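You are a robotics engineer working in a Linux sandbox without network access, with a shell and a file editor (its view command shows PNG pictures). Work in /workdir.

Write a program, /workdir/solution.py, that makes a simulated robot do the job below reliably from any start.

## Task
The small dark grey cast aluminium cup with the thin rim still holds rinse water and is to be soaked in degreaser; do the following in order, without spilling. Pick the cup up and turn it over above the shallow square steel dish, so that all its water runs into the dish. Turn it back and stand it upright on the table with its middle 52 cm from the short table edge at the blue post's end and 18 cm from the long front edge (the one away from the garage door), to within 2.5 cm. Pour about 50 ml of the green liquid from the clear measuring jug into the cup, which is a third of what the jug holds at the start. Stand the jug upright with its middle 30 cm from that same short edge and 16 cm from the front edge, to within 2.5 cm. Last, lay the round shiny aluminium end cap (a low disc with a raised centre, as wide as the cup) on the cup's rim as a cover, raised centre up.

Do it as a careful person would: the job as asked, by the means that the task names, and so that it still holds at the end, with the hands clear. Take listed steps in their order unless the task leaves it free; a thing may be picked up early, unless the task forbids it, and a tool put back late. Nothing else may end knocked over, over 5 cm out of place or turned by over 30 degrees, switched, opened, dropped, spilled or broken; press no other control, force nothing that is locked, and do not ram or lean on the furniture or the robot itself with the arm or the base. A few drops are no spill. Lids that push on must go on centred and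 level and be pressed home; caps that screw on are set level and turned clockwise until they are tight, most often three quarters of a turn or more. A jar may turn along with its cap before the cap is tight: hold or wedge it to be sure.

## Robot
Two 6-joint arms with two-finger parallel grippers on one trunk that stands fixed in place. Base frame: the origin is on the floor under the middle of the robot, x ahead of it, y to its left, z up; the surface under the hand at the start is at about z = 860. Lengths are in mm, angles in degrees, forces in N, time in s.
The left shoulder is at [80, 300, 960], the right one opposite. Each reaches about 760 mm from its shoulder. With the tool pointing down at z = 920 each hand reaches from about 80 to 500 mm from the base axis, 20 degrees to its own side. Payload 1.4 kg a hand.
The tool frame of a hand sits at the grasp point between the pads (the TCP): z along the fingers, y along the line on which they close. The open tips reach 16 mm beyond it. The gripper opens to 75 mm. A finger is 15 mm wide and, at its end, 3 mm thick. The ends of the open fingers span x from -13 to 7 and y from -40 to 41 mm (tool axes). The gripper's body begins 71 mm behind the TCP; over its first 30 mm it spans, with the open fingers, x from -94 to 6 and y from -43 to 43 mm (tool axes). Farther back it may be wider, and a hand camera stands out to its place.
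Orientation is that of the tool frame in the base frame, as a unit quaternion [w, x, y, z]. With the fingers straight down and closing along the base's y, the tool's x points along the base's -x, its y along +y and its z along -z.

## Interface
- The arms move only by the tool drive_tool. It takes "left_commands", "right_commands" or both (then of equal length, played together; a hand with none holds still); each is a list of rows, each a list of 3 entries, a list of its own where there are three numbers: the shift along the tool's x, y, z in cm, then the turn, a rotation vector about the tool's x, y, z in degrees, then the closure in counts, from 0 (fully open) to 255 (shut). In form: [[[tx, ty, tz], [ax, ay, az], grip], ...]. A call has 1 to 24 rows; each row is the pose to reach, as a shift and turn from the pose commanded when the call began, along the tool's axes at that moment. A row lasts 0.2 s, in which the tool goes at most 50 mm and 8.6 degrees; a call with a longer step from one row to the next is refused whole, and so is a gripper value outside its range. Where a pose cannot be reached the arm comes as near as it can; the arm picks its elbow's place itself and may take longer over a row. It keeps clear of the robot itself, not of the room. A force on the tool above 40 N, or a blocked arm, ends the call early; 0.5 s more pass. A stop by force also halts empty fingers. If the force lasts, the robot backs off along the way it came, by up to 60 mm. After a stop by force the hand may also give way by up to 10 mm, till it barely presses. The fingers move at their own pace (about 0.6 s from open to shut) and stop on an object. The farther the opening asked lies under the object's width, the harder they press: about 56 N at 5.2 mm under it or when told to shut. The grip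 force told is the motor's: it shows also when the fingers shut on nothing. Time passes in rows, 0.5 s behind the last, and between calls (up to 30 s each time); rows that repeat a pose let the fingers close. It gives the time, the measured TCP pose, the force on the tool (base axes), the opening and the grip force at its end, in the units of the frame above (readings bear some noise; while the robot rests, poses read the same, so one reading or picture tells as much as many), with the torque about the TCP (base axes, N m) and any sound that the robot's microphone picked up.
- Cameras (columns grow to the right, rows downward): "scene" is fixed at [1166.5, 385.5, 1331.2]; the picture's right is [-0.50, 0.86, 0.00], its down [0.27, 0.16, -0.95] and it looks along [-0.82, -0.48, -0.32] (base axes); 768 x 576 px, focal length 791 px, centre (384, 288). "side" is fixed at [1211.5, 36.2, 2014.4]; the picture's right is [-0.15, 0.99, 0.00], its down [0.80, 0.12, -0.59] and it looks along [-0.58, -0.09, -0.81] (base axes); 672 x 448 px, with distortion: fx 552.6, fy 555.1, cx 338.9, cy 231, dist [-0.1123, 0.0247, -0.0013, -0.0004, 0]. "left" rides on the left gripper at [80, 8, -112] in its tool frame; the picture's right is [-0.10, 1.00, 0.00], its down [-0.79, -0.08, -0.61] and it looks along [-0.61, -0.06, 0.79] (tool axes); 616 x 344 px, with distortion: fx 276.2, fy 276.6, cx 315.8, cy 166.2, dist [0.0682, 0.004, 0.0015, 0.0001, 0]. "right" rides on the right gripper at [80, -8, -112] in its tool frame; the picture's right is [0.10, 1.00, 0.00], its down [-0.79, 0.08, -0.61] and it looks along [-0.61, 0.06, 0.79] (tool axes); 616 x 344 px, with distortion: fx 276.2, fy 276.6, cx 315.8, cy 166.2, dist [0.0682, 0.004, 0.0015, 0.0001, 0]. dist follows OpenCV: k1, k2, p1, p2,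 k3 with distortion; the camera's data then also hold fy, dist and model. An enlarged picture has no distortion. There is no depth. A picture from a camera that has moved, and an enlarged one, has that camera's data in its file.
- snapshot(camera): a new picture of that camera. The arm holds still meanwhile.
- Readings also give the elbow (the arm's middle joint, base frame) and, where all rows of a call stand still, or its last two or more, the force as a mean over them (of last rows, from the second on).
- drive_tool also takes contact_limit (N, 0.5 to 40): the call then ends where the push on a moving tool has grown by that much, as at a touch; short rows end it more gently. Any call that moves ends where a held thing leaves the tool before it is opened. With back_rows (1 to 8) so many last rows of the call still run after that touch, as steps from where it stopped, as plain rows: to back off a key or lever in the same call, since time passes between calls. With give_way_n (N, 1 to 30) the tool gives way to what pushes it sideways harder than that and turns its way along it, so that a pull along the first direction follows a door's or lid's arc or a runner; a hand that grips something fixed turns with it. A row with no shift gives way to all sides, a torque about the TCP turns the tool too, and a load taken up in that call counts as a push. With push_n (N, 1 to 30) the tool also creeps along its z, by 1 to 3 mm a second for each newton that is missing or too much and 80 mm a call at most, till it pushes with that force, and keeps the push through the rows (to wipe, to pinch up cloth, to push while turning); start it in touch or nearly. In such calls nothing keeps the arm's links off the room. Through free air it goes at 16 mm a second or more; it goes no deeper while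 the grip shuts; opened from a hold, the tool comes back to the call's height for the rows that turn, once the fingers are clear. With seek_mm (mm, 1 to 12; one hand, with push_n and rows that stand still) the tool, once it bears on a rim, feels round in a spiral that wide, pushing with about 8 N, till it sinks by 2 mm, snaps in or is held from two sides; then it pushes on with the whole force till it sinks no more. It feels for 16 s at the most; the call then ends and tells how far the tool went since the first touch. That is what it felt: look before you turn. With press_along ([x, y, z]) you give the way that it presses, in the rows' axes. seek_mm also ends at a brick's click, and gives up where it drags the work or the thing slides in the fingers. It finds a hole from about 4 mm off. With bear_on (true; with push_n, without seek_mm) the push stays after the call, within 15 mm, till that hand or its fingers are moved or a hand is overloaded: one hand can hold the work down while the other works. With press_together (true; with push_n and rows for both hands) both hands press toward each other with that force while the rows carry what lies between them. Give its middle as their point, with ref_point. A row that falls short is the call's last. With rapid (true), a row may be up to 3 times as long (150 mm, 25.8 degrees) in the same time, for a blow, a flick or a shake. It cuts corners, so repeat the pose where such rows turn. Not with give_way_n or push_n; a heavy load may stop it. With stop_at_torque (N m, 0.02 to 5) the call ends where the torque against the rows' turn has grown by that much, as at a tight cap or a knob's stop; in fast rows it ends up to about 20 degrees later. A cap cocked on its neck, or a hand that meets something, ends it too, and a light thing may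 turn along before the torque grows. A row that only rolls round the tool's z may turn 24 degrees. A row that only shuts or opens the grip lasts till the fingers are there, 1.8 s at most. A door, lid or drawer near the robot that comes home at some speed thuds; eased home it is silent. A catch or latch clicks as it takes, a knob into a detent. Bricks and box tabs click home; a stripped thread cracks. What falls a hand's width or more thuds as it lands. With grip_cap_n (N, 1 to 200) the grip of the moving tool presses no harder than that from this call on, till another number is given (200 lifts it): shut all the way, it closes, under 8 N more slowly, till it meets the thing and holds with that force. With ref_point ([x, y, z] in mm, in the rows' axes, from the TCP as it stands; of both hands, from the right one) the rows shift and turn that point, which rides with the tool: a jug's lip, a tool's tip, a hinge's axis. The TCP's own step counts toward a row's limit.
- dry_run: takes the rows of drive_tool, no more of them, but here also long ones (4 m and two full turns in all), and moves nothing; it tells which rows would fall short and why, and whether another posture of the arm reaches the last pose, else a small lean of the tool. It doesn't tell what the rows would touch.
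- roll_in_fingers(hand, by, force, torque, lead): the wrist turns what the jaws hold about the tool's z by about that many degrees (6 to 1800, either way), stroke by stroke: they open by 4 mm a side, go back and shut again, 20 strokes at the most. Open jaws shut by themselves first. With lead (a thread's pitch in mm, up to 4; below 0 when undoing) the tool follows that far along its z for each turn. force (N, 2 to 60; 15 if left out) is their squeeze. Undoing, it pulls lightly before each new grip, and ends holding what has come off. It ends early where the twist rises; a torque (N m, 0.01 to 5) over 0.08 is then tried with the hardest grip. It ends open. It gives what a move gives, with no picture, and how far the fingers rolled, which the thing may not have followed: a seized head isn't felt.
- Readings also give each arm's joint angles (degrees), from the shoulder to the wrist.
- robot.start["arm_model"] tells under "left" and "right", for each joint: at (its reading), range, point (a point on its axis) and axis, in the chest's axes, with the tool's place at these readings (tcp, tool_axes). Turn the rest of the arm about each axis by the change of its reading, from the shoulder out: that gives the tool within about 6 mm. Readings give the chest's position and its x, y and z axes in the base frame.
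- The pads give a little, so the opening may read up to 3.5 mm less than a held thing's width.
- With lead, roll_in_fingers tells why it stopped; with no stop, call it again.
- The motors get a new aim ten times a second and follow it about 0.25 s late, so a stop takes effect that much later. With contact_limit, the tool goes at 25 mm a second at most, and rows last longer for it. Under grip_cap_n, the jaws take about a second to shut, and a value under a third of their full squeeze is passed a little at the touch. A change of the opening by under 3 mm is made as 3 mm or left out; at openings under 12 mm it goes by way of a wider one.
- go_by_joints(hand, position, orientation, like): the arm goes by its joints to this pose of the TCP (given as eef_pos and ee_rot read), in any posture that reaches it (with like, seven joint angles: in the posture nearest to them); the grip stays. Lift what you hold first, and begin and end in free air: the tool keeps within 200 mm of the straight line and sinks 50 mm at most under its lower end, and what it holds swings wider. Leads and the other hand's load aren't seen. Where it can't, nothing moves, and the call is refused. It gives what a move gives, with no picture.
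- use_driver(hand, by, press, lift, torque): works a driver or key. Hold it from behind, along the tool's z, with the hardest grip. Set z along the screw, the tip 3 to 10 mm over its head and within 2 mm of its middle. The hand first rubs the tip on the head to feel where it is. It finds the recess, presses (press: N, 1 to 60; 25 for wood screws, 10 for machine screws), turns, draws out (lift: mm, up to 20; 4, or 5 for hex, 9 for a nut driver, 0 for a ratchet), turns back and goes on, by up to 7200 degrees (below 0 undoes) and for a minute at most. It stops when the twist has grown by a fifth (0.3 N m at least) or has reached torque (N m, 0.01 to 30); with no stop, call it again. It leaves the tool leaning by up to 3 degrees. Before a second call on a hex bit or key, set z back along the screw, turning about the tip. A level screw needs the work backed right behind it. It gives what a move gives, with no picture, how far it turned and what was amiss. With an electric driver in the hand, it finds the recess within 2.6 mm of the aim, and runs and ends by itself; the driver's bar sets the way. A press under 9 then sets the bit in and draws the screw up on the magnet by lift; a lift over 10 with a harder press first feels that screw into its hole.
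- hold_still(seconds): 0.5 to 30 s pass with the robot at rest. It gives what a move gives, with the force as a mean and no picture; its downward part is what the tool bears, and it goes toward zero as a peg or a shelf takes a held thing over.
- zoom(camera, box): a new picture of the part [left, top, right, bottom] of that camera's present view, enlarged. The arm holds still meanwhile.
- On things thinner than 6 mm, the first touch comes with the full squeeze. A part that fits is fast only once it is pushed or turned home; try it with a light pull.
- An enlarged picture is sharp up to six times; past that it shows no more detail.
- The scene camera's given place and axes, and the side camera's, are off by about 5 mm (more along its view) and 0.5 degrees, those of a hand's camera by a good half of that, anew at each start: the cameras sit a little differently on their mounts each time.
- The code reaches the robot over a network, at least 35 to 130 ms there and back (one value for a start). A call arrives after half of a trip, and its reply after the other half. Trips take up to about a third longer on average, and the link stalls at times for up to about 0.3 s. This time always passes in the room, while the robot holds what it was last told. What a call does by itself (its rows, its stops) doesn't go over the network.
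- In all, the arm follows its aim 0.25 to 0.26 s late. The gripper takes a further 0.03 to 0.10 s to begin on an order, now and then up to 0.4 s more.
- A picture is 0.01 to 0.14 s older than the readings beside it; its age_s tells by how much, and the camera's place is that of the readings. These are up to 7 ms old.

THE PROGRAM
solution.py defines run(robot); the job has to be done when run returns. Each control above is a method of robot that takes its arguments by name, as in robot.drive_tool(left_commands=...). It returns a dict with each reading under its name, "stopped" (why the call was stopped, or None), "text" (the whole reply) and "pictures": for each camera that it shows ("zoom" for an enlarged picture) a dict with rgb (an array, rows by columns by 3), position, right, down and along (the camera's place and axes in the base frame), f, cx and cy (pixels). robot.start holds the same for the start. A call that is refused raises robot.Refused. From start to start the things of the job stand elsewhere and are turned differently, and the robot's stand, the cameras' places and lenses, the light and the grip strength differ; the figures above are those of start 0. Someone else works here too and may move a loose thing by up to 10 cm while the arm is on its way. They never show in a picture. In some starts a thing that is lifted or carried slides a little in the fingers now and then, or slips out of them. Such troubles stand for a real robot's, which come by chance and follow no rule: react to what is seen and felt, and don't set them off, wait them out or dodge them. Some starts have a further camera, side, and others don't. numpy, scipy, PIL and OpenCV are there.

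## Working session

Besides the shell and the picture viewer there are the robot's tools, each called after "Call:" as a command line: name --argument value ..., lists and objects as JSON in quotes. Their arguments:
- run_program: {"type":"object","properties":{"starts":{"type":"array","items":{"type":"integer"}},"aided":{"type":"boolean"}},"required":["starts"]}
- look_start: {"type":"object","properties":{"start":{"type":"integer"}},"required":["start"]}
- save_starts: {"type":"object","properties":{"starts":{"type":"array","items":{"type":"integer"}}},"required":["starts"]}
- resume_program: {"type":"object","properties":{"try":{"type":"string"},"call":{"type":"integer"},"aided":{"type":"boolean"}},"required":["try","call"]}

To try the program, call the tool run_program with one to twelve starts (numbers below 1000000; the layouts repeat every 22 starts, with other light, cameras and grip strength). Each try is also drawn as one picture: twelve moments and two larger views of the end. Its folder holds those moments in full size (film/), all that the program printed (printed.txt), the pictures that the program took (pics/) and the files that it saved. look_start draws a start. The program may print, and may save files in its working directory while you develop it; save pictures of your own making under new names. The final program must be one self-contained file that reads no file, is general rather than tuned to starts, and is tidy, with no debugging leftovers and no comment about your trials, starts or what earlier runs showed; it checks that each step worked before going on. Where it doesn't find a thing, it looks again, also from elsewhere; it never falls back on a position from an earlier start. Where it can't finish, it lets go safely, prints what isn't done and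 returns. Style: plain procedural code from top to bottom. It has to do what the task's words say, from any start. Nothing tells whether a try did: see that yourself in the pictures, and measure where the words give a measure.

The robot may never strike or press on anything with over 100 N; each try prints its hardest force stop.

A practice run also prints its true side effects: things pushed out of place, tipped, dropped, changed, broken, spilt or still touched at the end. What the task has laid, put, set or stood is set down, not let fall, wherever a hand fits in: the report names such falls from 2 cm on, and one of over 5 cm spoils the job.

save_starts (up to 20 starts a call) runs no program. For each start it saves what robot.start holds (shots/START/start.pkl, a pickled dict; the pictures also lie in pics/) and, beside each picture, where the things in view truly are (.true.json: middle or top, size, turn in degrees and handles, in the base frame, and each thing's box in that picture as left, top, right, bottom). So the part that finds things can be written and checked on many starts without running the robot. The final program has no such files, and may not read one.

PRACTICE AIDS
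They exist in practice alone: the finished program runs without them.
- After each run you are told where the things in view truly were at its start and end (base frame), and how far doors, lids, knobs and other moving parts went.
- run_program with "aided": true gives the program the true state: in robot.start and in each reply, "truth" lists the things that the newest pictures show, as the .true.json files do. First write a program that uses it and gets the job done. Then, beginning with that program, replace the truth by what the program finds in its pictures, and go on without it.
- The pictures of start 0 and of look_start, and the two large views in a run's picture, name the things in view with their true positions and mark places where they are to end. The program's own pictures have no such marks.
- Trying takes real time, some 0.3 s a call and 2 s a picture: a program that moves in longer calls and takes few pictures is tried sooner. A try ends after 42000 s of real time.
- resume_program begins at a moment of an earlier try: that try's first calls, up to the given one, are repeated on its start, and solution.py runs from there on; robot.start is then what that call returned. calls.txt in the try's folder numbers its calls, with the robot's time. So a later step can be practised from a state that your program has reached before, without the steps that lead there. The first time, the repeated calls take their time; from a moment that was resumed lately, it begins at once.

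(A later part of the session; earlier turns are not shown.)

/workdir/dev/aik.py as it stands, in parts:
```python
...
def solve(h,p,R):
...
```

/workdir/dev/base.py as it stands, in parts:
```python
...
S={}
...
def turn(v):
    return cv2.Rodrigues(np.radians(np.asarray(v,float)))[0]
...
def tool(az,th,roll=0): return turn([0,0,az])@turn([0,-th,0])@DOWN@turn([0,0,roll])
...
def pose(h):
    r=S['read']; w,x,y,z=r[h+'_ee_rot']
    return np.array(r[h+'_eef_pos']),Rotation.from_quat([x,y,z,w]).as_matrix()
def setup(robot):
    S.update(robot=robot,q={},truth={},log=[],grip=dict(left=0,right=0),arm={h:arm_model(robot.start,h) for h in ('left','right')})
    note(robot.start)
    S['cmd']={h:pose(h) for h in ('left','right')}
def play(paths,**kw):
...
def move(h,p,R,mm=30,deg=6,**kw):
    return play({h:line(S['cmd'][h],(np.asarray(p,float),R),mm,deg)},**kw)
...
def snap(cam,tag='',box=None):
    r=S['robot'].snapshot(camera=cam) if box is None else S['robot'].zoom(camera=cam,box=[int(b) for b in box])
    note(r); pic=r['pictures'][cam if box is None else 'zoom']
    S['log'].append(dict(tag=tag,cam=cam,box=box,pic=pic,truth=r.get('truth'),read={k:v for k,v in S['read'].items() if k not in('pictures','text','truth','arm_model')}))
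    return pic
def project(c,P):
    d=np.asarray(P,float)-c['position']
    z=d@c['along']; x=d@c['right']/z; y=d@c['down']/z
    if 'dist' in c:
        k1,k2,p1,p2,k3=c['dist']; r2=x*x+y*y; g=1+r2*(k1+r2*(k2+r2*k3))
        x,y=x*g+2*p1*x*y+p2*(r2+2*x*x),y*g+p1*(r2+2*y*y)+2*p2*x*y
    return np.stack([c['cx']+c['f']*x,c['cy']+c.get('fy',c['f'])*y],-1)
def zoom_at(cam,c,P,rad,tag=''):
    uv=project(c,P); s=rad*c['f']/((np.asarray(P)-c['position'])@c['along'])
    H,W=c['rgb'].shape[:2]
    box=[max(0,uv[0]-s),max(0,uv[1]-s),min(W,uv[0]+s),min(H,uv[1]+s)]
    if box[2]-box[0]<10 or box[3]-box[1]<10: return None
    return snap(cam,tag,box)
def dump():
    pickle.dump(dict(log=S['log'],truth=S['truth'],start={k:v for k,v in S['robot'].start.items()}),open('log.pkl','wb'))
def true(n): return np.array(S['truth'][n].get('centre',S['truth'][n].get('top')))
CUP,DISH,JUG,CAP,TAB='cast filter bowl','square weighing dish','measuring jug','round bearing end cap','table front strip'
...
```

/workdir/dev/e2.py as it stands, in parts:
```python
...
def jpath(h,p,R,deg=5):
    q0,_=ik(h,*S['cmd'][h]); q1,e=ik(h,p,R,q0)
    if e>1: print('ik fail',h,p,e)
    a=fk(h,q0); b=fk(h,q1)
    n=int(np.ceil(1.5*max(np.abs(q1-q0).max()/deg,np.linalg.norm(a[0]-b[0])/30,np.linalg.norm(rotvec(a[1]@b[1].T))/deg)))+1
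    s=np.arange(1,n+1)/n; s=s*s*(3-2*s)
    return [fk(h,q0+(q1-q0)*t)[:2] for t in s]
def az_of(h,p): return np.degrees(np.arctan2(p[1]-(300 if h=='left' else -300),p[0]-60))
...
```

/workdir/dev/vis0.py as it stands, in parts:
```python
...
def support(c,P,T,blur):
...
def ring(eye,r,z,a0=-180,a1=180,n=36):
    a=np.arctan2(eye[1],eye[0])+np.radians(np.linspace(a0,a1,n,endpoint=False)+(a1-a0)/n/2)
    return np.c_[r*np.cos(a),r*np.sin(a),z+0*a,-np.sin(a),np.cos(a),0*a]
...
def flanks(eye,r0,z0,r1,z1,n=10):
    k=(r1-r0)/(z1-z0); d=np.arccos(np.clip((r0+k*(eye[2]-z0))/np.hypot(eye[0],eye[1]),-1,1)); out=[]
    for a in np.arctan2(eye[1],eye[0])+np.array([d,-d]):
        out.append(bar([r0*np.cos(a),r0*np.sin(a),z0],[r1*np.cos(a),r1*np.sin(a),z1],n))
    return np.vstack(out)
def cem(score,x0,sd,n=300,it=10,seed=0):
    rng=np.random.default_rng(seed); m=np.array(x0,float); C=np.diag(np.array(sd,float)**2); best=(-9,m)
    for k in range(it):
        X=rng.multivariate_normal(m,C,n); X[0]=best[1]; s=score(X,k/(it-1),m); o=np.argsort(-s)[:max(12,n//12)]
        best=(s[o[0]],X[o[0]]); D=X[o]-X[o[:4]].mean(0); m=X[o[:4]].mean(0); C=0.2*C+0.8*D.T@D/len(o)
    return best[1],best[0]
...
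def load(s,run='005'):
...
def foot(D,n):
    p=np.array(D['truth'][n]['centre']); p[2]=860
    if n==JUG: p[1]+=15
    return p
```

```bash
cd /workdir && cat dev/geo4.py dev/geo5.py dev/ortho.py dev/tile.py dev/search2.py; cat summ.py; python summ.py | head -50
```

```text
from vis0 import *
from scipy.optimize import minimize
DS=pickle.load(open('/tmp/ds.pkl','rb'))
def curve(P):
    T=np.gradient(P,axis=0); return np.c_[P,T/np.linalg.norm(T,axis=1)[:,None]]
G=dict(rim=60,sp=11.5,sw=22,dip=0,r0=51.5,r1=57.5,rb=51,hx=95,hx0=95,a=5.5,b=11,bend=24,hz=131,hlow=36,lev=25,rl=50.5,zb=4,rlb=49)
def jug(eye,g):
    f=np.linspace(-180,180,60,endpoint=False); bump=np.exp(-(f/g['sw'])**2); r=g['rim']+g['sp']*bump
    rim=curve(np.c_[r*np.cos(np.radians(f)),r*np.sin(np.radians(f)),144.5-g['dip']*bump])
    a=np.radians(np.linspace(10,90,6)); B=g['bend']
    C=curve(np.vstack([np.c_[np.linspace(-g['hx0'],-g['hx'],12),np.zeros(12),np.linspace(g['hlow'],g['hz']-B,12)],np.c_[-g['hx']+B-B*np.cos(a),0*a,g['hz']-B+B*np.sin(a)],[[-64,0,g['hz']]]]))
    n=np.cross(C[:,3:],C[:,:3]-eye); e1=np.cross(C[:,3:],[0,1,0]); u,v=(n*e1).sum(1)[:,None]*g['a'],n[:,1:2]*g['b']
    off=np.c_[(u*g['a']*e1+v*g['b']*np.array([0,1,0]))/np.hypot(u,v),np.zeros((len(C),3))]
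    return np.vstack([rim,flanks(eye,g['r0'],5,g['r1'],105,14),ring(eye,g['rb'],0.5,-80,80,16),C+off,C-off,ring(eye,g['rl'],g['lev'],n=30),ring(eye,g['rlb'],g['zb'],-75,75,14)])
def place(L,p,R): return np.c_[L[:,:3]@R.T+p,L[:,3:]@R.T]
R0=turn([0,0,90]); V=[]
for s,D in DS.items():
    for l in D['log']:
        if l['tag']=='jug': V.append([s,l['cam'],l['c'],foot(D,JUG),foot(D,JUG)])
for rnd,blur in enumerate((2.5,1.5,1.0)):
    for v in V:
        c=v[2]
        def score(X,t,m):
            L=place(jug(R0.T@(c['position']-m),G),0,R0); return support(c,X[:,None]+L[:,:3],L[:,3:],(5 if rnd==0 else 2.5) if t<0.4 else blur).mean(1)
        v[3],sc=cem(score,v[3],[9,9,7] if rnd==0 else [2,2,2],800 if rnd==0 else 250,12); v[5:]=[sc]
    def tot(g):
        out=[]
        for v in V:
            L=place(jug(R0.T@(v[2]['position']-v[3]),g),v[3],R0); out.append(support(v[2],L[None,:,:3],L[:,3:],blur).mean())
        return np.mean(out)
    for rep in range(2):
      for k in G:
        if k=='hlow': continue
        ds=np.linspace(-3,3,25)*(2 if k in('sw','bend','hz') else 1)/(1+rnd)
        G[k]=round(G[k]+ds[np.argmax([tot(dict(G,**{k:G[k]+d})) for d in ds])],2)
    print({k:float(v) for k,v in G.items()},round(tot(G),3))
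print([(v[0],v[1],(v[3]-v[4]).round().tolist(),round(float(v[5]),2)) for v in V])
for v in V:
    ls=np.arange(18,32,0.1); sc=[]
    for lv in ls:
        L=place(ring(R0.T@(v[2]['position']-v[3]),G['rl'],lv,n=60),v[3],R0); sc.append(support(v[2],L[None,:,:3],L[:,3:],1.0).mean())
    print(v[0],v[1],round(ls[np.argmax(sc)],1),end='; ')
tile([draw(v[2],place(jug(R0.T@(v[2]['position']-v[3]),G),v[3],R0))[:,60:660] for v in (V[0],V[4],V[3])],3,'/tmp/a.png',500)
from vis0 import *
DS=pickle.load(open('/tmp/ds.pkl','rb'))
G=dict(z0=1,z1=3.5,rb=22,zb=7,rt=21,zt=14.5,rn=21.5,zn=13)
def cap(eye,g):
    return np.vstack([ring(eye,31,g['z0'],-88,88,28),ring(eye,30.8,g['z1'],90,115,4),ring(eye,30.8,g['z1'],-115,-90,4),ring(eye,g['rb'],g['zb'],-85,85,18),ring(eye,g['rt'],g['zt'],100,260,18),flanks(eye,g['rb'],g['zb']+1,g['rb'],12,3),ring(eye,g['rn'],g['zn'],-85,85,10)])
V=[]
for s,D in DS.items():
    L=D['log']; 
    for i,l in enumerate(L):
        if l['tag']=='zroun': V.append([s,l['c'],foot(D,CAP),foot(D,CAP)])
for rnd,blur in enumerate((2,1.2,1.0)):
    for v in V:
        c=v[1]
        def score(X,t,m):
            L=cap(c['position']-m,G); return support(c,X[:,None]+L[:,:3],L[:,3:],3 if t<0.4 and rnd==0 else blur).mean(1)
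        v[2],sc=cem(score,v[2],[7,7,5] if rnd==0 else [2,2,2],1500 if rnd==0 else 300,12); v[4:]=[sc]
    def tot(g):
        out=[]
        for v in V:
            L=cap(v[1]['position']-v[2],g); out.append(support(v[1],(L[:,:3]+v[2])[None],L[:,3:],blur).mean())
        return np.mean(out)
    for rep in range(2):
      for k in G:
        if k=='z0': continue
        ds=np.linspace(-2,2,21)/(1+rnd)
        G[k]=round(G[k]+ds[np.argmax([tot(dict(G,**{k:G[k]+d})) for d in ds])],2)
    print({k:float(v) for k,v in G.items()},round(tot(G),3))
print([(v[0],(v[3]-v[2]).round().tolist(),round(float(v[4]),2)) for v in V])
ims=[]
for v in (V[0],V[3],V[9]):
    L=cap(v[1]['position']-v[2],G); L[:,:3]+=v[2]; u,w=(project(v[1],v[2]+[0,0,6])*2).astype(int); ims.append(draw(v[1],L,2)[max(0,w-160):w+160,u-240:u+240])
# fingers
F=dict(x0=6,t0=4,x1=9,t1=9,x2=-6,x3=-36,g=37.5)
def tips(f):
    o=[]
    for s in(-1,1):
        g=f['g']
        o+=[bar([f['x0'],s*(g+f['t0']),14],[f['x1'],s*(g+f['t1']),-12],10),bar([f['x2'],s*g,14],[f['x3'],s*g,-22],10),bar([f['x0']-1.5,s*g,16],[f['x2']+1,s*g,16],4),bar([f['x0'],s*(g+1),16],[f['x0'],s*(g+3),16],3)]
    return np.vstack(o)
W=[]
for s,D in DS.items():
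    for h in('left','right'):
        cs=[]
        for l in D['log']:
            if l['cam']==h and l['tag']=='survey':
                S['read']=l['read']; p,R=pose(h); c=l['pic']
                cs.append(dict(c,position=R.T@(c['position']-p),right=R.T@c['right'],down=R.T@c['down'],along=R.T@c['along']))
        c=dict(cs[0]); c['rgb']=np.median([k['rgb'] for k in cs],axis=0).astype(np.uint8); W.append([s,h,c,np.zeros(3)])
for rnd in range(4):
    L=tips(F)
    for w in W:
        w[3],sc=cem(lambda X,t,m:support(w[2],X[:,None]+L[:,:3],L[:,3:],1.5 if t<.4 else 0.8).mean(1),w[3],[2,2,2],300,10); w[4:]=[sc]
    mean=np.mean([w[3] for w in W],0)
    def tot(f):
        L=tips(f); return np.mean([support(w[2],(L[:,:3]+w[3])[None],L[:,3:],0.8).mean() for w in W])
    for k in F:
        if k=='g': continue
        ds=np.linspace(-3,3,25)/(1+rnd); F[k]=round(F[k]+ds[np.argmax([tot(dict(F,**{k:F[k]+d})) for d in ds])],2)
    print({k:float(v) for k,v in F.items()},round(tot(F),3),mean.round(1))
print([(w[0],w[1][0],w[3].round(1).tolist(),round(float(w[4]),2)) for w in W])
for w in W[:2]:
    L=tips(F); L[:,:3]+=w[3]; ims.append(draw(w[2],L,2.4)[250:570,520:1000])
tile(ims,3,'/tmp/a.png')
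import sys; sys.path.insert(0,'/workdir/dev')
from base import *
from tile import tile
def ortho(c,x0,x1,y0,y1,res=2,z=860):
    X,Y=np.meshgrid(np.arange(x1,x0,-res),np.arange(y1,y0,-res),indexing='ij')
    P=np.dstack([X,Y,np.full(X.shape,z)]); uv=project(c,P).astype(np.float32)
    uv[(P-c['position'])@c['along']<20]=-10
    return cv2.remap(c['rgb'],uv[...,0],uv[...,1],cv2.INTER_LINEAR)
def overlay(im,T,x1,y1,res):
    f=lambda x,y:(int(round((y1-y)/res)),int(round((x1-x)/res)))
    t=T[TAB]['top']; fx,sy=t[0]-135,t[1]+790
    cv2.line(im,f(fx,-900),f(fx,sy),(255,0,0),1);cv2.line(im,f(fx,sy),f(1500,sy),(255,0,0),1)
    for n,r in((CUP,31),(CAP,31),(JUG,47)):
        c=T[n]['centre']; cv2.circle(im,f(*c[:2]),int(r/res),(255,0,0),1)
    c=T[DISH]['centre'];a=np.radians(T[DISH]['yaw']+45+90*np.arange(4))
    cv2.polylines(im,[np.array([f(c[0]+85*np.cos(b),c[1]+85*np.sin(b)) for b in a])],True,(255,0,0),1)
if __name__=='__main__':
    ims=[]
    for d in sys.argv[1].split(','):
        D=pickle.load(open(d+'/log.pkl','rb'))
        for i in map(int,sys.argv[2:]):
            im=ortho(D['log'][i]['pic'],300,800,-520,620,2.2); overlay(im,D['truth'],800,620,2.2); ims.append(im)
    tile(ims,3,'/tmp/a.png')
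import sys,pickle,cv2,numpy as np
def tile(ims,n,out,w=None):
    if w: ims=[cv2.resize(i,(w,int(round(i.shape[0]*w/i.shape[1]))),interpolation=cv2.INTER_AREA) for i in ims]
    H=max(i.shape[0] for i in ims);W=max(i.shape[1] for i in ims)
    ims=[np.pad(i if i.ndim==3 else np.dstack([i]*3),((0,H-i.shape[0]),(0,W-i.shape[1]),(0,0))) for i in ims]
    while len(ims)%n: ims.append(np.zeros_like(ims[0]))
    cv2.imwrite(out,np.vstack([np.hstack(ims[k:k+n]) for k in range(0,len(ims),n)])[:,:,::-1])
if __name__=='__main__':
    L=pickle.load(open(sys.argv[1]+'/log.pkl','rb'))['log']
    if len(sys.argv)==2: print([(i,l['tag'],l['cam']) for i,l in enumerate(L)]); sys.exit()
    n=int(sys.argv[2]); w=int(sys.argv[3]); ims=[]
    for a in sys.argv[4:]:
        for i,l in enumerate(L):
            if a==str(i) or a==l['tag']:
                im=l['pic']['rgb'].copy(); cv2.putText(im,f"{i} {l['tag']}",(4,18),0,0.6,(255,0,0),2); ims.append(im)
    tile(ims,n,'/tmp/a.png',w)
from aik import *
from scipy.ndimage import minimum_filter
import time
h='right'
HAND=np.array([[7,37,16,3],[7,-37,16,3],[6,60,-71,5],[6,-60,-71,5],[-94,60,-75,5],[-94,-60,-75,5],[80,-8,-112,18],[-44,0,-130,35],[-44,0,-180,35]])
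def RV(v): return Rotation.from_rotvec(np.radians(v).reshape(-1,3)).as_matrix().reshape(v.shape+(3,))
def table(dish,thg,tau,psis,als,Hs):
    az0=np.degrees(np.arctan2(dish[1]+300,dish[0]-60))
    ps,al,H=np.meshgrid(psis,als,Hs,indexing='ij')
    u=np.stack([np.cos(np.radians(ps)),np.sin(np.radians(ps)),0*ps],-1)
    Rc=RV((az0+al-ps)[...,None]*[0,0,1.])@RV(np.cross([0,0,1],u)*tau)
    lip=u*30+[0,0,15]
    p=np.array([*dish,860])+H[...,None]*[0,0,1]-(Rc@lip[...,None])[...,0]; R=Rc@tool(0,thg)
    q,mg,E,P5,W,x0=solve(h,p,R)
    lo=np.minimum(((R@HAND[:,:3].T)[...,2,:]+p[...,2:]-HAND[:,3]).min(-1),np.minimum(P5[...,2]-45,(W-60*x0)[...,2]-40))-860
    bottom=H-55*np.cos(np.radians(tau))
    return q,mg,np.minimum(lo,bottom-12)
if __name__=='__main__':
  als=np.arange(-180,180,5.);Hs=np.arange(30,300,10.)
  for dish in ([452,-132],[630,-197]):
    print(dish)
    for psi in (0,-15,-30,-45,-60,-75,-90):
      s=''
      for tau in (0,40,60,80,100,110,120,130,140,150,170):
        q,mg,lo=table(dish,52,tau,[psi],als,Hs); ok=((mg>4)&(lo>15))[0]; ok[als>20]=0
        if ok.any():
            k=np.where(ok.any(0))[0]; a=als[ok[:,k[0]]]; s+=f' {tau}:H{Hs[k[0]]:.0f}-{Hs[k[-1]]:.0f}[{a.min():.0f},{a.max():.0f}]'
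      print(' ',psi,s)
import pickle,json,glob,numpy as np
for i in range(40):
    s=pickle.load(open(f'shots/{i}/start.pkl','rb'))
    T={}
    for f in glob.glob(f'shots/{i}/pics/*.true.json'):
        for t in json.load(open(f))['things']: T[t['name']]=t
    def g(n):
        t=T.get(n)
        if not t: return 'NONE'
        return f"{[int(v) for v in t.get('centre',t.get('top'))]} y{int(t['yaw'])}"
    print(i,list(s['pictures']),'cup',g('cast filter bowl'),'dish',g('square weighing dish'),'jug',g('measuring jug'),T['measuring jug'].get('handles'),'cap',g('round bearing end cap'),'tab',g('table front strip'))
    print('    ',T['cast filter bowl']['size'],T['square weighing dish']['size'],T['measuring jug']['size'],T['round bearing end cap']['size'],s['pictures']['scene']['position'],s['pictures']['scene']['f'],s['left_eef_pos'],s['chest position'], len(T))
0 ['scene', 'right', 'left', 'side'] cup [614, -58, 888] y128 dish [522, -298, 866] y-68 jug [578, 94, 932] y-90 [[578.0, 14.0, 940.0]] cap [640, -150, 868] y-90 tab [525, -320, 860] y-90
     [64.0, 62.0, 55.0] [120.0, 120.0, 12.0] [173.0, 120.0, 145.0] [62.0, 62.0, 16.0] [1166.5  385.5 1331.2] 791.3 [396.0, 300.4, 886.7] [-0.1, -0.1, 959.9] 10
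1 ['scene', 'right', 'left', 'side'] cup [587, 103, 888] y-75 dish [452, -132, 866] y89 jug [575, 340, 932] y-90 [[575.0, 260.0, 940.0]] cap [595, -173, 868] y159 tab [525, -220, 860] y-90
     [64.0, 62.0, 55.0] [120.0, 120.0, 12.0] [173.0, 120.0, 145.0] [62.0, 62.0, 16.0] [ 886.9 -617.2 1284.6] 657.2 [393.6, 299.9, 892.4] [0.2, -0.2, 960.1] 13
2 ['scene', 'right', 'left', 'side'] cup [459, 46, 888] y-15 dish [452, -201, 866] y3 jug [628, 225, 932] y-90 [[628.0, 145.0, 940.0]] cap [611, -160, 868] y-121 tab [525, -270, 860] y-90
     [64.0, 62.0, 55.0] [120.0, 120.0, 12.0] [173.0, 120.0, 145.0] [62.0, 62.0, 16.0] [ 528.8 -774.2 1323.3] 721.4 [397.1, 297.5, 885.3] [0.2, -0.1, 959.9] 11
3 ['scene', 'right', 'left', 'side'] cup [558, 13, 888] y-92 dish [458, -187, 866] y-40 jug [488, 287, 932] y-90 [[488.0, 207.0, 940.0]] cap [590, -100, 868] y-90 tab [475, -270, 860] y-90
     [64.0, 62.0, 55.0] [120.0, 120.0, 12.0] [173.0, 120.0, 145.0] [62.0, 62.0, 16.0] [1231.6   58.7 1269.3] 770.6 [305.9, 298.1, 884.0] [-0.1, 0.0, 960.1] 8
4 ['scene', 'right', 'left', 'side'] cup [504, -13, 888] y-24 dish [498, -253, 866] y97 jug [599, 336, 932] y-90 [[599.0, 256.0, 940.0]] cap [590, -50, 868] y-90 tab [475, -220, 860] y-90
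     [64.0, 62.0, 55.0] [120.0, 120.0, 12.0] [173.0, 120.0, 145.0] [62.0, 62.0, 16.0] [ 617.5  865.2 1355.2] 770.4 [397.7, 300.3, 885.7] [0.1, 0.2, 960.2] 15
5 ['scene', 'right', 'left', 'side'] cup [489, -40, 888] y76 dish [477, -182, 866] y-62 jug [536, 221, 932] y-90 [[536.0, 141.0, 940.0]] cap [621, -154, 868] y-6 tab [525, -270, 860] y-90
     [64.0, 62.0, 55.0] [120.0, 120.0, 12.0] [173.0, 120.0, 145.0] [62.0, 62.0, 16.0] [1203.4 -250.5 1225.1] 716.2 [305.3, 300.7, 886.5] [0.0, -0.1, 960.1] 9
6 ['scene', 'right', 'left', 'side'] cup [577, -20, 888] y37 dish [542, -175, 866] y97 jug [680, 357, 932] y-90 [[680.0, 277.0, 940.0]] cap [690, -50, 868] y-90 tab [575, -220, 860] y-90
     [64.0, 62.0, 55.0] [120.0, 120.0, 12.0] [173.0, 120.0, 145.0] [62.0, 62.0, 16.0] [1068.8 -588.  1240.3] 735.0 [397.6, 297.4, 884.5] [-0.1, -0.0, 959.7] 8
7 ['scene', 'right', 'left', 'side'] cup [609, 66, 888] y-143 dish [478, -164, 866] y-53 jug [533, 315, 932] y-90 [[533.0, 235.0, 940.0]] cap [640, -50, 868] y-90 tab [525, -220, 860] y-90
     [64.0, 62.0, 55.0] [120.0, 120.0, 12.0] [173.0, 120.0, 145.0] [62.0, 62.0, 16.0] [ 839.9  738.5 1360.4] 791.3 [306.7, 298.4, 886.4] [-0.1, 0.0, 959.9] 10
8 ['scene', 'right', 'left', 'side'] cup [457, 35, 888] y84 dish [501, -220, 866] y9 jug [404, 188, 932] y-90 [[404.0, 108.0, 940.0]] cap [590, -100, 868] y-90 tab [475, -270, 860] y-90
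     [64.0, 62.0, 55.0] [120.0, 120.0, 12.0] [173.0, 120.0, 145.0] [62.0, 62.0, 16.0] [ 813.6 -709.5 1196.5] 632.7 [497.4, 299.5, 886.5] [0.1, 0.1, 960.1] 16
9 ['scene', 'right', 'left', 'side'] cup [549, -31, 888] y-72 dish [567, -396, 866] y-175 jug [593, 151, 932] y-90 [[593.0, 71.0, 940.0]] cap [640, -150, 868] y-90 tab [525, -320, 860] y-90
     [64.0, 62.0, 55.0] [120.0, 120.0, 12.0] [173.0, 120.0, 145.0] [62.0, 62.0, 16.0] [ 986.7  587.8 1394.6] 779.8 [397.6, 300.4, 884.9] [0.2, 0.0, 960.0] 9
10 ['scene', 'right', 'left', 'side'] cup [439, -52, 888] y16 dish [488, -237, 866] y-168 jug [497, 206, 932] y-90 [[497.0, 126.0, 940.0]] cap [528, -85, 868] y-174 tab [525, -270, 860] y-90
     [64.0, 62.0, 55.0] [120.0, 120.0, 12.0] [173.0, 120.0, 145.0] [62.0, 62.0, 16.0] [ 769.3  679.6 1378.1] 791.3 [307.1, 299.7, 885.8] [0.1, -0.1, 959.9] 9
11 ['scene', 'right', 'left', 'side'] cup [477, -112, 888] y-22 dish [511, -373, 866] y-173 jug [515, 192, 932] y-90 [[515.0, 112.0, 940.0]] cap [613, -164, 868] y81 tab [525, -320, 860] y-90
     [64.0, 62.0, 55.0] [120.0, 120.0, 12.0] [173.0, 120.0, 145.0] [62.0, 62.0, 16.0] [ 955.  -738.9 1333.1] 680.5 [305.0, 300.2, 885.4] [-0.1, -0.0, 960.0] 8
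12 ['scene', 'right', 'left', 'side'] cup [580, -12, 888] y36 dish [630, -197, 866] y0 jug [683, 256, 932] y-90 [[683.0, 176.0, 940.0]] cap [690, -50, 868] y-90 tab [575, -220, 860] y-90
     [64.0, 62.0, 55.0] [120.0, 120.0, 12.0] [173.0, 120.0, 145.0] [62.0, 62.0, 16.0] [ 708.9  810.1 1301.1] 791.3 [398.5, 296.8, 884.9] [-0.0, 0.1, 960.2] 8
13 ['scene', 'right', 'left', 'side'] cup [498, 72, 888] y-5 dish [463, -155, 866] y43 jug [595, 372, 932] y-90 [[595.0, 292.0, 940.0]] cap [640, -50, 868] y-90 tab [525, -220, 860] y-90
     [64.0, 62.0, 55.0] [120.0, 120.0, 12.0] [173.0, 120.0, 145.0] [62.0, 62.0, 16.0] [1013.9  637.1 1410.3] 754.3 [399.8, 300.9, 885.8] [0.0, 0.0, 959.9] 14
14 ['scene', 'right', 'left', 'side'] cup [527, 61, 888] y14 dish [505, -149, 866] y-121 jug [561, 255, 932] y-90 [[561.0, 175.0, 940.0]] cap [690, -50, 868] y-90 tab [575, -220, 860] y-90
     [64.0, 62.0, 55.0] [120.0, 120.0, 12.0] [173.0, 120.0, 145.0] [62.0, 62.0, 16.0] [1133.9  469.3 1318.4] 791.3 [397.7, 299.4, 885.4] [-0.1, -0.1, 959.9] 8
15 ['scene', 'right', 'left', 'side'] cup [508, -45, 888] y52 dish [467, -282, 866] y-40 jug [641, 194, 932] y-90 [[641.0, 114.0, 940.0]] cap [640, -150, 868] y-90 tab [525, -320, 860] y-90
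     [64.0, 62.0, 55.0] [120.0, 120.0, 12.0] [173.0, 120.0, 145.0] [62.0, 62.0, 16.0] [ 912.8 -718.8 1249. ] 661.0 [397.4, 301.6, 885.7] [-0.0, -0.1, 959.9] 8
16 ['scene', 'right', 'left', 'side'] cup [580, -137, 888] y-56 dish [561, -284, 866] y-143 jug [647, 309, 932] y-90 [[647.0, 229.0, 940.0]] cap [703, -187, 868] y160 tab [625, -270, 860] y-90
     [64.0, 62.0, 55.0] [120.0, 120.0, 12.0] [173.0, 120.0, 145.0] [62.0, 62.0, 16.0] [1295.5  361.3 1350.7] 724.3 [399.4, 303.8, 884.6] [-0.1, 0.1, 960.0] 6
17 ['scene', 'right', 'left', 'side'] cup [563, -43, 888] y137 dish [500, -335, 866] y-44 jug [565, 120, 932] y-90 [[565.0, 40.0, 940.0]] cap [623, -165, 868] y-129 tab [575, -320, 860] y-90
     [64.0, 62.0, 55.0] [120.0, 120.0, 12.0] [173.0, 120.0, 145.0] [62.0, 62.0, 16.0] [1536.6  477.  1296.6] 791.3 [397.4, 303.1, 885.0] [-0.1, 0.1, 960.3] 7
18 ['scene', 'right', 'left', 'side'] cup [454, 32, 888] y93 dish [443, -198, 866] y92 jug [584, 296, 932] y-90 [[584.0, 216.0, 940.0]] cap [492, -52, 868] y-165 tab [475, -220, 860] y-90
     [64.0, 62.0, 55.0] [120.0, 120.0, 12.0] [173.0, 120.0, 145.0] [62.0, 62.0, 16.0] [1196.  -208.8 1297.6] 764.5 [396.2, 297.1, 884.8] [-0.0, 0.2, 959.8] 11
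19 ['scene', 'right', 'left', 'side'] cup [555, 41, 888] y117 dish [498, -251, 866] y-81 jug [665, 257, 932] y-90 [[665.0, 177.0, 940.0]] cap [690, -100, 868] y-90 tab [575, -270, 860] y-90
     [64.0, 62.0, 55.0] [120.0, 120.0, 12.0] [173.0, 120.0, 145.0] [62.0, 62.0, 16.0] [1113.8 -531.5 1181. ] 707.3 [392.9, 300.3, 889.8] [0.1, 0.0, 960.0] 7
20 ['scene', 'right', 'left', 'side'] cup [428, -127, 888] y-75 dish [509, -300, 866] y-5 jug [512, 88, 932] y-90 [[512.0, 8.0, 940.0]] cap [640, -150, 868] y-90 tab [525, -320, 860] y-90
     [64.0, 62.0, 55.0] [120.0, 120.0, 12.0] [173.0, 120.0, 145.0] [62.0, 62.0, 16.0] [1063.   510.2 1249.4] 791.3 [393.9, 299.4, 891.8] [-0.0, -0.1, 960.0] 9
21 ['scene', 'right', 'left', 'side'] cup [426, -23, 888] y103 dish [523, -321, 866] y49 jug [556, 311, 932] y-90 [[556.0, 231.0, 940.0]] cap [578, -88, 868] y-5 tab [525, -270, 860] y-90
     [64.0, 62.0, 55.0] [120.0, 120.0, 12.0] [173.0, 120.0, 145.0] [62.0, 62.0, 16.0] [1016.5 -667.1 1305.4] 655.8 [397.0, 299.7, 886.3] [-0.0, -0.0, 960.1] 13
22 ['scene', 'right', 'left', 'side'] cup [614, -58, 888] y128 dish [522, -298, 866] y-68 jug [578, 94, 932] y-90 [[578.0, 14.0, 940.0]] cap [640, -150, 868] y-90 tab [525, -320, 860] y-90
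     [64.0, 62.0, 55.0] [120.0, 120.0, 12.0] [173.0, 120.0, 145.0] [62.0, 62.0, 16.0] [1436.9  630.5 1331.2] 791.3 [395.3, 297.3, 886.5] [0.1, 0.2, 960.0] 10
23 ['scene', 'right', 'left', 'side'] cup [587, 103, 888] y-75 dish [452, -132, 866] y89 jug [575, 340, 932] y-90 [[575.0, 260.0, 940.0]] cap [595, -173, 868] y159 tab [525, -220, 860] y-90
     [64.0, 62.0, 55.0] [120.0, 120.0, 12.0] [173.0, 120.0, 145.0] [62.0, 62.0, 16.0] [1253.7  149.1 1214.4] 688.4 [392.9, 302.4, 890.5] [-0.0, -0.1, 959.9] 10
24 ['scene', 'right', 'left', 'side'] cup [459, 46, 888] y-15 dish [452, -201, 866] y3 jug [628, 225, 932] y-90 [[628.0, 145.0, 940.0]] cap [611, -160, 868] y-121 tab [525, -270, 860] y-90
     [64.0, 62.0, 55.0] [120.0, 120.0, 12.0] [173.0, 120.0, 145.0] [62.0, 62.0, 16.0] [ 803.5  698.6 1342. ] 784.1 [396.9, 297.0, 885.3] [-0.1, -0.0, 960.2] 11
```

View /workdir/start0/pics/000_scene.png

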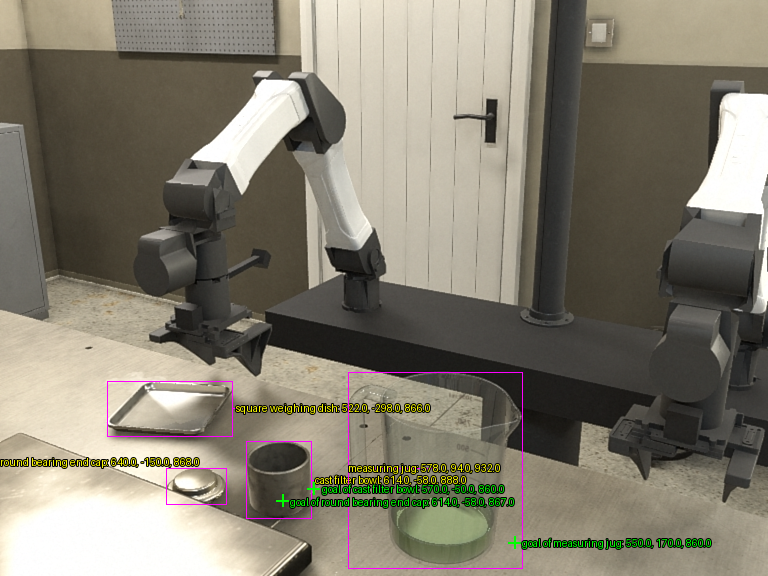

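View /workdir/start0/pics/000_side.png

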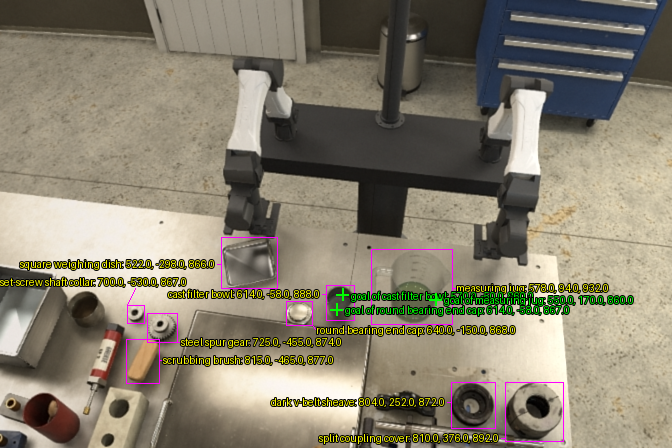

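```bash
cd /workdir/dev && ls /tmp/ds.pkl && cat geo2.py geo3.py && cat > piv.py <<'E'
from vis0 import *
DS=pickle.load(open('/tmp/ds.pkl','rb'))
def cup(eye): return np.vstack([ring(eye,31,54.7,n=40),ring(eye,28,55,n=40),flanks(eye,31,12,31,54,12),ring(eye,24,0.3,-50,50,8)])
rows=[]
for s,D in DS.items():
    for l in D['log']:
        if l['tag']=='zcast' or (l['tag']=='survey' and l['cam']=='right'):
            c=l['c']; f=foot(D,CUP); uv=project(c,f+[0,0,30])
            if l['tag']=='survey': continue
            def score(X,t,m):
                L=cup(c['position']-m); return support(c,X[:,None]+L[:,:3],L[:,3:],3 if t<0.4 else 1.2).mean(1)
            x,sc=cem(score,f,[7,7,6],1200,12)
            S['read']=l['read']; p,R=pose('right'); Rt=turn(l['w'])@R
            cam=R.T@(l['pic']['position']-p)
            e=f-x
            pw=(Rt-R)@(cam-np.array([-44,0,-166.3])); pt=(Rt-R)@cam
            print(s,round(sc,2),'w',l['w'].round(1),'camerr',e.round(1),'minus wrist pivot',(e-pw).round(1),'minus tcp pivot',(e-pt).round(1))
E
python piv.py
```

```text
/tmp/ds.pkl
from vis0 import *
DS={s:load(s) for s in (0,2,3,6,11,16,18)}
pickle.dump(DS,open('/tmp/ds.pkl','wb'))
def cup(eye): return np.vstack([ring(eye,31,54.7),ring(eye,28,55),flanks(eye,31,12,31,54,16)])
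ims=[]
for s,D in DS.items():
    for l in D['log']:
        if l['tag']=='zcast':
            c=l['c']; p0=foot(D,CUP)
            def score(X,t,m):
                L=cup(c['position']-m); return support(c,X[:,None]+L[:,:3],L[:,3:],3 if t<0.4 else 1.2).mean(1)
            p,sc=cem(score,p0,[7,7,6],1500,14)
            S['read']=l['read']; R=pose('right')[1]
            print(s,'cam err',(p0-p).round(1),round(sc,2),'w',l['w'].round(1),'tool',(R.T@l['w']).round(1))
            if s in(0,2,3):
                e=c['position']-p; L=np.vstack([cup(e),ring(e,24,0,-80,80,20),ring(e,31,9,-80,80,20)]); L[:,:3]+=p; ims.append(draw(c,L)[:,100:500])
tile(ims,3,'/tmp/a.png')
for s,D in DS.items():
  for h in('left','right'):
    o=[]
    for l in D['log']:
        if l['cam']==h and l['box'] is None and l['tag']!='grip':
            S['read']=l['read']; R=pose(h)[1]; o.append(' '.join('%4.1f'%v for v in R.T@l['w']))
    print(s,h[0],' | '.join(o))
from vis0 import *
D=load(2,'006'); L=D['log']; ims=[]
for i,(ax,val) in ((1,(1,-37.5)),(3,(0,6))):
    S['read']=L[i]['read']; p,R=pose('right'); R=turn(L[i-1]['w'])@R; c=L[i]['c']
    U,Z=np.meshgrid(np.arange(-110,110,0.33),np.arange(-150,40,0.33),indexing='ij')
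    P=np.dstack([U,0*U+val,Z]) if ax==1 else np.dstack([0*U+val,U,Z])
    uv=project(c,P@R.T+p).astype(np.float32)
    im=cv2.remap(c['rgb'],uv[...,0],uv[...,1],cv2.INTER_LINEAR); im=(255*(im/255)**0.55).astype(np.uint8)
    for u in range(-100,101,20): cv2.line(im,(0,int((u+110)/0.33)),(999,int((u+110)/0.33)),(255,0,0) if u==0 else (0,160,255),1); cv2.putText(im,str(u),(0,int((u+110)/0.33)),0,0.4,(255,0,0))
    for z in range(-140,41,20): cv2.line(im,(int((z+150)/0.33),0),(int((z+150)/0.33),999),(255,0,0) if z==0 else (0,160,255),1); cv2.putText(im,str(z),(int((z+150)/0.33),12),0,0.4,(255,0,0))
    ims.append(im)
tile(ims,2,'/tmp/a.png')
0 0.74 w [-3.6  0.5  1.3] camerr [-0.9 -6.2 -3.7] minus wrist pivot [-0.4  2.6 -5.6] minus tcp pivot [-2.3 -4.1 -8.7]
0 0.69 w [-3.7  0.7  1.3] camerr [-0.4 -6.2 -2.5] minus wrist pivot [ 0.5  2.8 -4.6] minus tcp pivot [-2.  -4.1 -8.1]
2 0.72 w [-1.  -2.  -0.8] camerr [ 0.5  8.6 -1. ] minus wrist pivot [-3.8 10.8 -0.9] minus tcp pivot [2.  7.2 0.8]
2 0.68 w [-1.1 -2.  -0.4] camerr [ 0.4  7.9 -0.3] minus wrist pivot [-4.  10.3 -0.3] minus tcp pivot [1.3 7.  1.2]
3 0.73 w [ 2.3  3.  -2.5] camerr [-0.8  3.6 -3.8] minus wrist pivot [ 6.9 -2.8 -4.3] minus tcp pivot [ 2.2 -0.9 -6.5]
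3 0.65 w [ 2.8  1.9 -4.3] camerr [-5.   7.3 -7.4] minus wrist pivot [ 1.  -1.  -7.2] minus tcp pivot [ 0.5 -0.9 -7.5]
6 0.76 w [ 1.5 -0.7  0.3] camerr [-8.3 -1.  -5.3] minus wrist pivot [-9.9 -4.4 -4.5] minus tcp pivot [-8.6 -0.4 -2.1]
6 0.66 w [ 1.4 -0.6  0.1] camerr [-9.4 -1.9 -5. ] minus wrist pivot [-10.8  -5.1  -4.2] minus tcp pivot [-9.5 -1.5 -2. ]
11 0.77 w [-1.1  0.4  1.8] camerr [ 8.  -3.3 -5.3] minus wrist pivot [ 8.2  0.  -5.9] minus tcp pivot [ 5.8  0.5 -7.4]
11 0.7 w [-1.2  0.5  2. ] camerr [ 7.2 -4.6 -4.3] minus wrist pivot [ 7.5 -1.  -5. ] minus tcp pivot [ 4.9 -0.6 -6.7]
16 0.79 w [-0.3  2.  -1.4] camerr [-2.5  3.7 -6.4] minus wrist pivot [ 2.6  3.6 -7.5] minus tcp pivot [ -1.6   0.5 -11.2]
16 0.69 w [-0.2  2.  -1.6] camerr [-3.8  3.2 -6.2] minus wrist pivot [ 1.3  2.9 -7.4] minus tcp pivot [ -2.8  -0.3 -10.9]
18 0.71 w [-2.4 -0.8 -1.4] camerr [-5.4  2.5 -1.5] minus wrist pivot [-6.4  7.4 -2.5] minus tcp pivot [-3.  -0.3 -4. ]
18 0.65 w [-2.4 -0.7 -1.2] camerr [-6.   1.4 -1.3] minus wrist pivot [-6.9  6.3 -2.3] minus tcp pivot [-3.8 -1.1 -3.8]
```

```bash
cd /workdir && cat > dev/e4.py <<'E'
def run(robot):
    setup(robot)
    try:
        for h in ('left','right'):
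            p,R=S['cmd'][h]
            move(h,p+[0,0,40],R); move(h,p+[0,0,110],tool(0,20)); move(h,p+[-10,0,200],tool(0,32))
        h='right'; snap('scene','fixed')
        c=true(CUP); az=az_of(h,c)
        for da,th,rolls in ((0,50,(0,55,110,55,0,-55,-110,0)),(30,50,(0,-70)),(-30,55,(0,70)),(0,30,(0,80))):
            for ro in rolls:
                R=tool(az+da,th,ro); p=c-R[:,2]*140
                play({h:jpath(h,p,R)}); k=snap(h,'roll'); zoom_at(h,k,c,60,'z')
    finally: dump()
E
cat dev/base.py <(sed -n 1,13p dev/e2.py) dev/e4.py > solution.py; sed -n '/^def polar/,/^def run/p' solution.py | tail -5; python - <<'E'
import sys; sys.path.insert(0,'dev')
from aik import *
print(S['arm']['right']['rng'])
for c in ([504,-13,888],[426,-23,888],[580,-137,888]):
    c=np.array(c,float); az=np.degrees(np.arctan2(c[1]+300,c[0]-60))
    for da,th,rolls in ((0,50,(0,110,-110)),(30,50,(0,-70)),(-30,55,(0,70)),(0,30,(0,80))):
        print([round(float(solve('right',c-tool(az+da,th,ro)[:,2]*140,tool(az+da,th,ro))[1])) for ro in rolls],end=' ')
    print()
E
```

```text
    n=int(np.ceil(1.5*max(np.abs(q1-q0).max()/deg,np.linalg.norm(a[0]-b[0])/30,np.linalg.norm(rotvec(a[1]@b[1].T))/deg)))+1
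    s=np.arange(1,n+1)/n; s=s*s*(3-2*s)
    return [fk(h,q0+(q1-q0)*t)[:2] for t in s]
def az_of(h,p): return np.degrees(np.arctan2(p[1]-(300 if h=='left' else -300),p[0]-60))
def run(robot):
[[-148.  173.]
 [ -88.  118.]
 [   2.  175.]
 [ -88.   88.]
 [   2.  178.]
 [-118.  118.]]
[58, 13, 13] [54, 16] [50, 17] [33, 40] 
[45, 15, 15] [52, 13] [47, 13] [38, 42] 
[62, 13, 13] [55, 17] [51, 18] [31, 38] 
```

Call:
run_program --starts '[4,21,16]' --aided true

```text
start 4: the program crashed; ended at 0 s after 0 calls; force stops 0; side effects: none; picture: runs/007_start4/film.png
truly, at the start (base frame, mm): cast filter bowl middle [504.0, -13.0, 888.0], turned -24.0 degrees; square weighing dish middle [498.0, -253.0, 866.0], turned 97.0 degrees; table front strip top [475.0, -220.0, 860.0], turned -90.0 degrees; measuring jug middle [599.0, 336.0, 932.0], turned -90.0 degrees; round bearing end cap middle [590.0, -50.0, 868.0], turned -90.0 degrees; steel spur gear middle [675.0, -355.0, 874.0], turned -90.0 degrees; set-screw shaft collar middle [650.0, -430.0, 867.0], turned -90.0 degrees; dark v-belt sheave middle [754.0, 352.0, 872.0], turned -90.0 degrees; tin with rust-guard oil middle [665.0, -545.0, 882.0], turned -90.0 degrees; scrubbing brush middle [765.0, -365.0, 877.0], turned -8.0 degrees; bearing inner ring middle [771.0, 213.0, 892.0], turned to 0.0 degrees (shut 0.0, open 360.0); black pillow block bearing middle [773.0, 213.0, 893.0], turned -90.0 degrees; push-type grease gun middle [772.0, -455.0, 879.0], turned 2.0 degrees; split coupling cover middle [760.0, 476.0, 892.0], turned -90.0 degrees; polished stepped shaft middle [822.0, 327.0, 873.0], turned -90.0 degrees
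truly, at the end (base frame, mm): cast filter bowl middle [504.0, -13.0, 888.0], turned -24.0 degrees; square weighing dish middle [498.0, -253.0, 866.0], turned 97.0 degrees; table front strip top [475.0, -220.0, 860.0], turned -90.0 degrees; measuring jug middle [599.0, 336.0, 932.0], turned -90.0 degrees; round bearing end cap middle [590.0, -50.0, 868.0], turned -90.0 degrees; steel spur gear middle [675.0, -355.0, 874.0], turned -90.0 degrees; set-screw shaft collar middle [650.0, -430.0, 867.0], turned -90.0 degrees; dark v-belt sheave middle [754.0, 352.0, 872.0], turned -90.0 degrees; tin with rust-guard oil middle [665.0, -545.0, 882.0], turned -90.0 degrees; scrubbing brush middle [765.0, -365.0, 877.0], turned -8.0 degrees; bearing inner ring middle [771.0, 213.0, 892.0], turned to 0.0 degrees (shut 0.0, open 360.0); black pillow block bearing middle [773.0, 213.0, 893.0], turned -90.0 degrees; push-type grease gun middle [772.0, -455.0, 879.0], turned 2.0 degrees; split coupling cover middle [760.0, 476.0, 892.0], turned -90.0 degrees; polished stepped shaft middle [822.0, 327.0, 873.0], turned -90.0 degrees
truly, parts that move: bearing inner ring turns from 0 (shut) to 360 (open) degrees: 0 at the start, 0 to 0 on the way, 0 at the end
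Traceback (most recent call last):
  File "solution.py", line 119
    def run(robot):
    ^^^
IndentationError: expected an indented block after function definition on line 118

start 21: the program crashed; ended at 0 s after 0 calls; force stops 0; side effects: none; picture: runs/007_start21/film.png
truly, at the start (base frame, mm): cast filter bowl middle [426.0, -23.0, 888.0], turned 103.0 degrees; square weighing dish middle [523.0, -321.0, 866.0], turned 49.0 degrees; table front strip top [525.0, -270.0, 860.0], turned -90.0 degrees; measuring jug middle [556.0, 311.0, 932.0], turned -90.0 degrees; round bearing end cap middle [578.0, -88.0, 868.0], turned -5.0 degrees; steel spur gear middle [725.0, -405.0, 874.0], turned -90.0 degrees; set-screw shaft collar middle [700.0, -480.0, 867.0], turned -90.0 degrees; dark v-belt sheave middle [804.0, 302.0, 872.0], turned -90.0 degrees; tin with rust-guard oil middle [715.0, -595.0, 882.0], turned -90.0 degrees; scrubbing brush middle [815.0, -415.0, 877.0], turned -8.0 degrees; split coupling cover middle [810.0, 426.0, 892.0], turned -90.0 degrees; bearing inner ring middle [821.0, 163.0, 892.0], turned to 0.0 degrees (shut 0.0, open 360.0); black pillow block bearing middle [823.0, 163.0, 893.0], turned -90.0 degrees
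truly, at the end (base frame, mm): cast filter bowl middle [426.0, -23.0, 888.0], turned 103.0 degrees; square weighing dish middle [523.0, -321.0, 866.0], turned 49.0 degrees; table front strip top [525.0, -270.0, 860.0], turned -90.0 degrees; measuring jug middle [556.0, 311.0, 932.0], turned -90.0 degrees; round bearing end cap middle [578.0, -88.0, 868.0], turned -5.0 degrees; steel spur gear middle [725.0, -405.0, 874.0], turned -90.0 degrees; set-screw shaft collar middle [700.0, -480.0, 867.0], turned -90.0 degrees; dark v-belt sheave middle [804.0, 302.0, 872.0], turned -90.0 degrees; tin with rust-guard oil middle [715.0, -595.0, 882.0], turned -90.0 degrees; scrubbing brush middle [815.0, -415.0, 877.0], turned -8.0 degrees; split coupling cover middle [810.0, 426.0, 892.0], turned -90.0 degrees; bearing inner ring middle [821.0, 163.0, 892.0], turned to 0.0 degrees (shut 0.0, open 360.0); black pillow block bearing middle [823.0, 163.0, 893.0], turned -90.0 degrees
truly, parts that move: bearing inner ring turns from 0 (shut) to 360 (open) degrees: 0 at the start, 0 to 0 on the way, 0 at the end
Traceback (most recent call last):
  File "solution.py", line 119
    def run(robot):
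    ^^^
IndentationError: expected an indented block after function definition on line 118

start 16: the program crashed; ended at 0 s after 0 calls; force stops 0; side effects: none; picture: runs/007_start16/film.png
truly, at the start (base frame, mm): cast filter bowl middle [580.0, -137.0, 888.0], turned -56.0 degrees; square weighing dish middle [561.0, -284.0, 866.0], turned -143.0 degrees; table front strip top [625.0, -270.0, 860.0], turned -90.0 degrees; measuring jug middle [647.0, 309.0, 932.0], turned -90.0 degrees; round bearing end cap middle [703.0, -187.0, 868.0], turned 160.0 degrees; steel spur gear middle [825.0, -405.0, 874.0], turned -90.0 degrees
truly, at the end (base frame, mm): cast filter bowl middle [580.0, -137.0, 888.0], turned -56.0 degrees; square weighing dish middle [561.0, -284.0, 866.0], turned -143.0 degrees; table front strip top [625.0, -270.0, 860.0], turned -90.0 degrees; measuring jug middle [647.0, 309.0, 932.0], turned -90.0 degrees; round bearing end cap middle [703.0, -187.0, 868.0], turned 160.0 degrees; steel spur gear middle [825.0, -405.0, 874.0], turned -90.0 degrees
Traceback (most recent call last):
  File "solution.py", line 119
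    def run(robot):
    ^^^
IndentationError: expected an indented block after function definition on line 118
```

```bash
cd /workdir && cat dev/base.py <(sed -n 1,12p dev/e2.py) dev/e4.py > solution.py; python -m py_compile solution.py && echo ok
```

```text
ok
```

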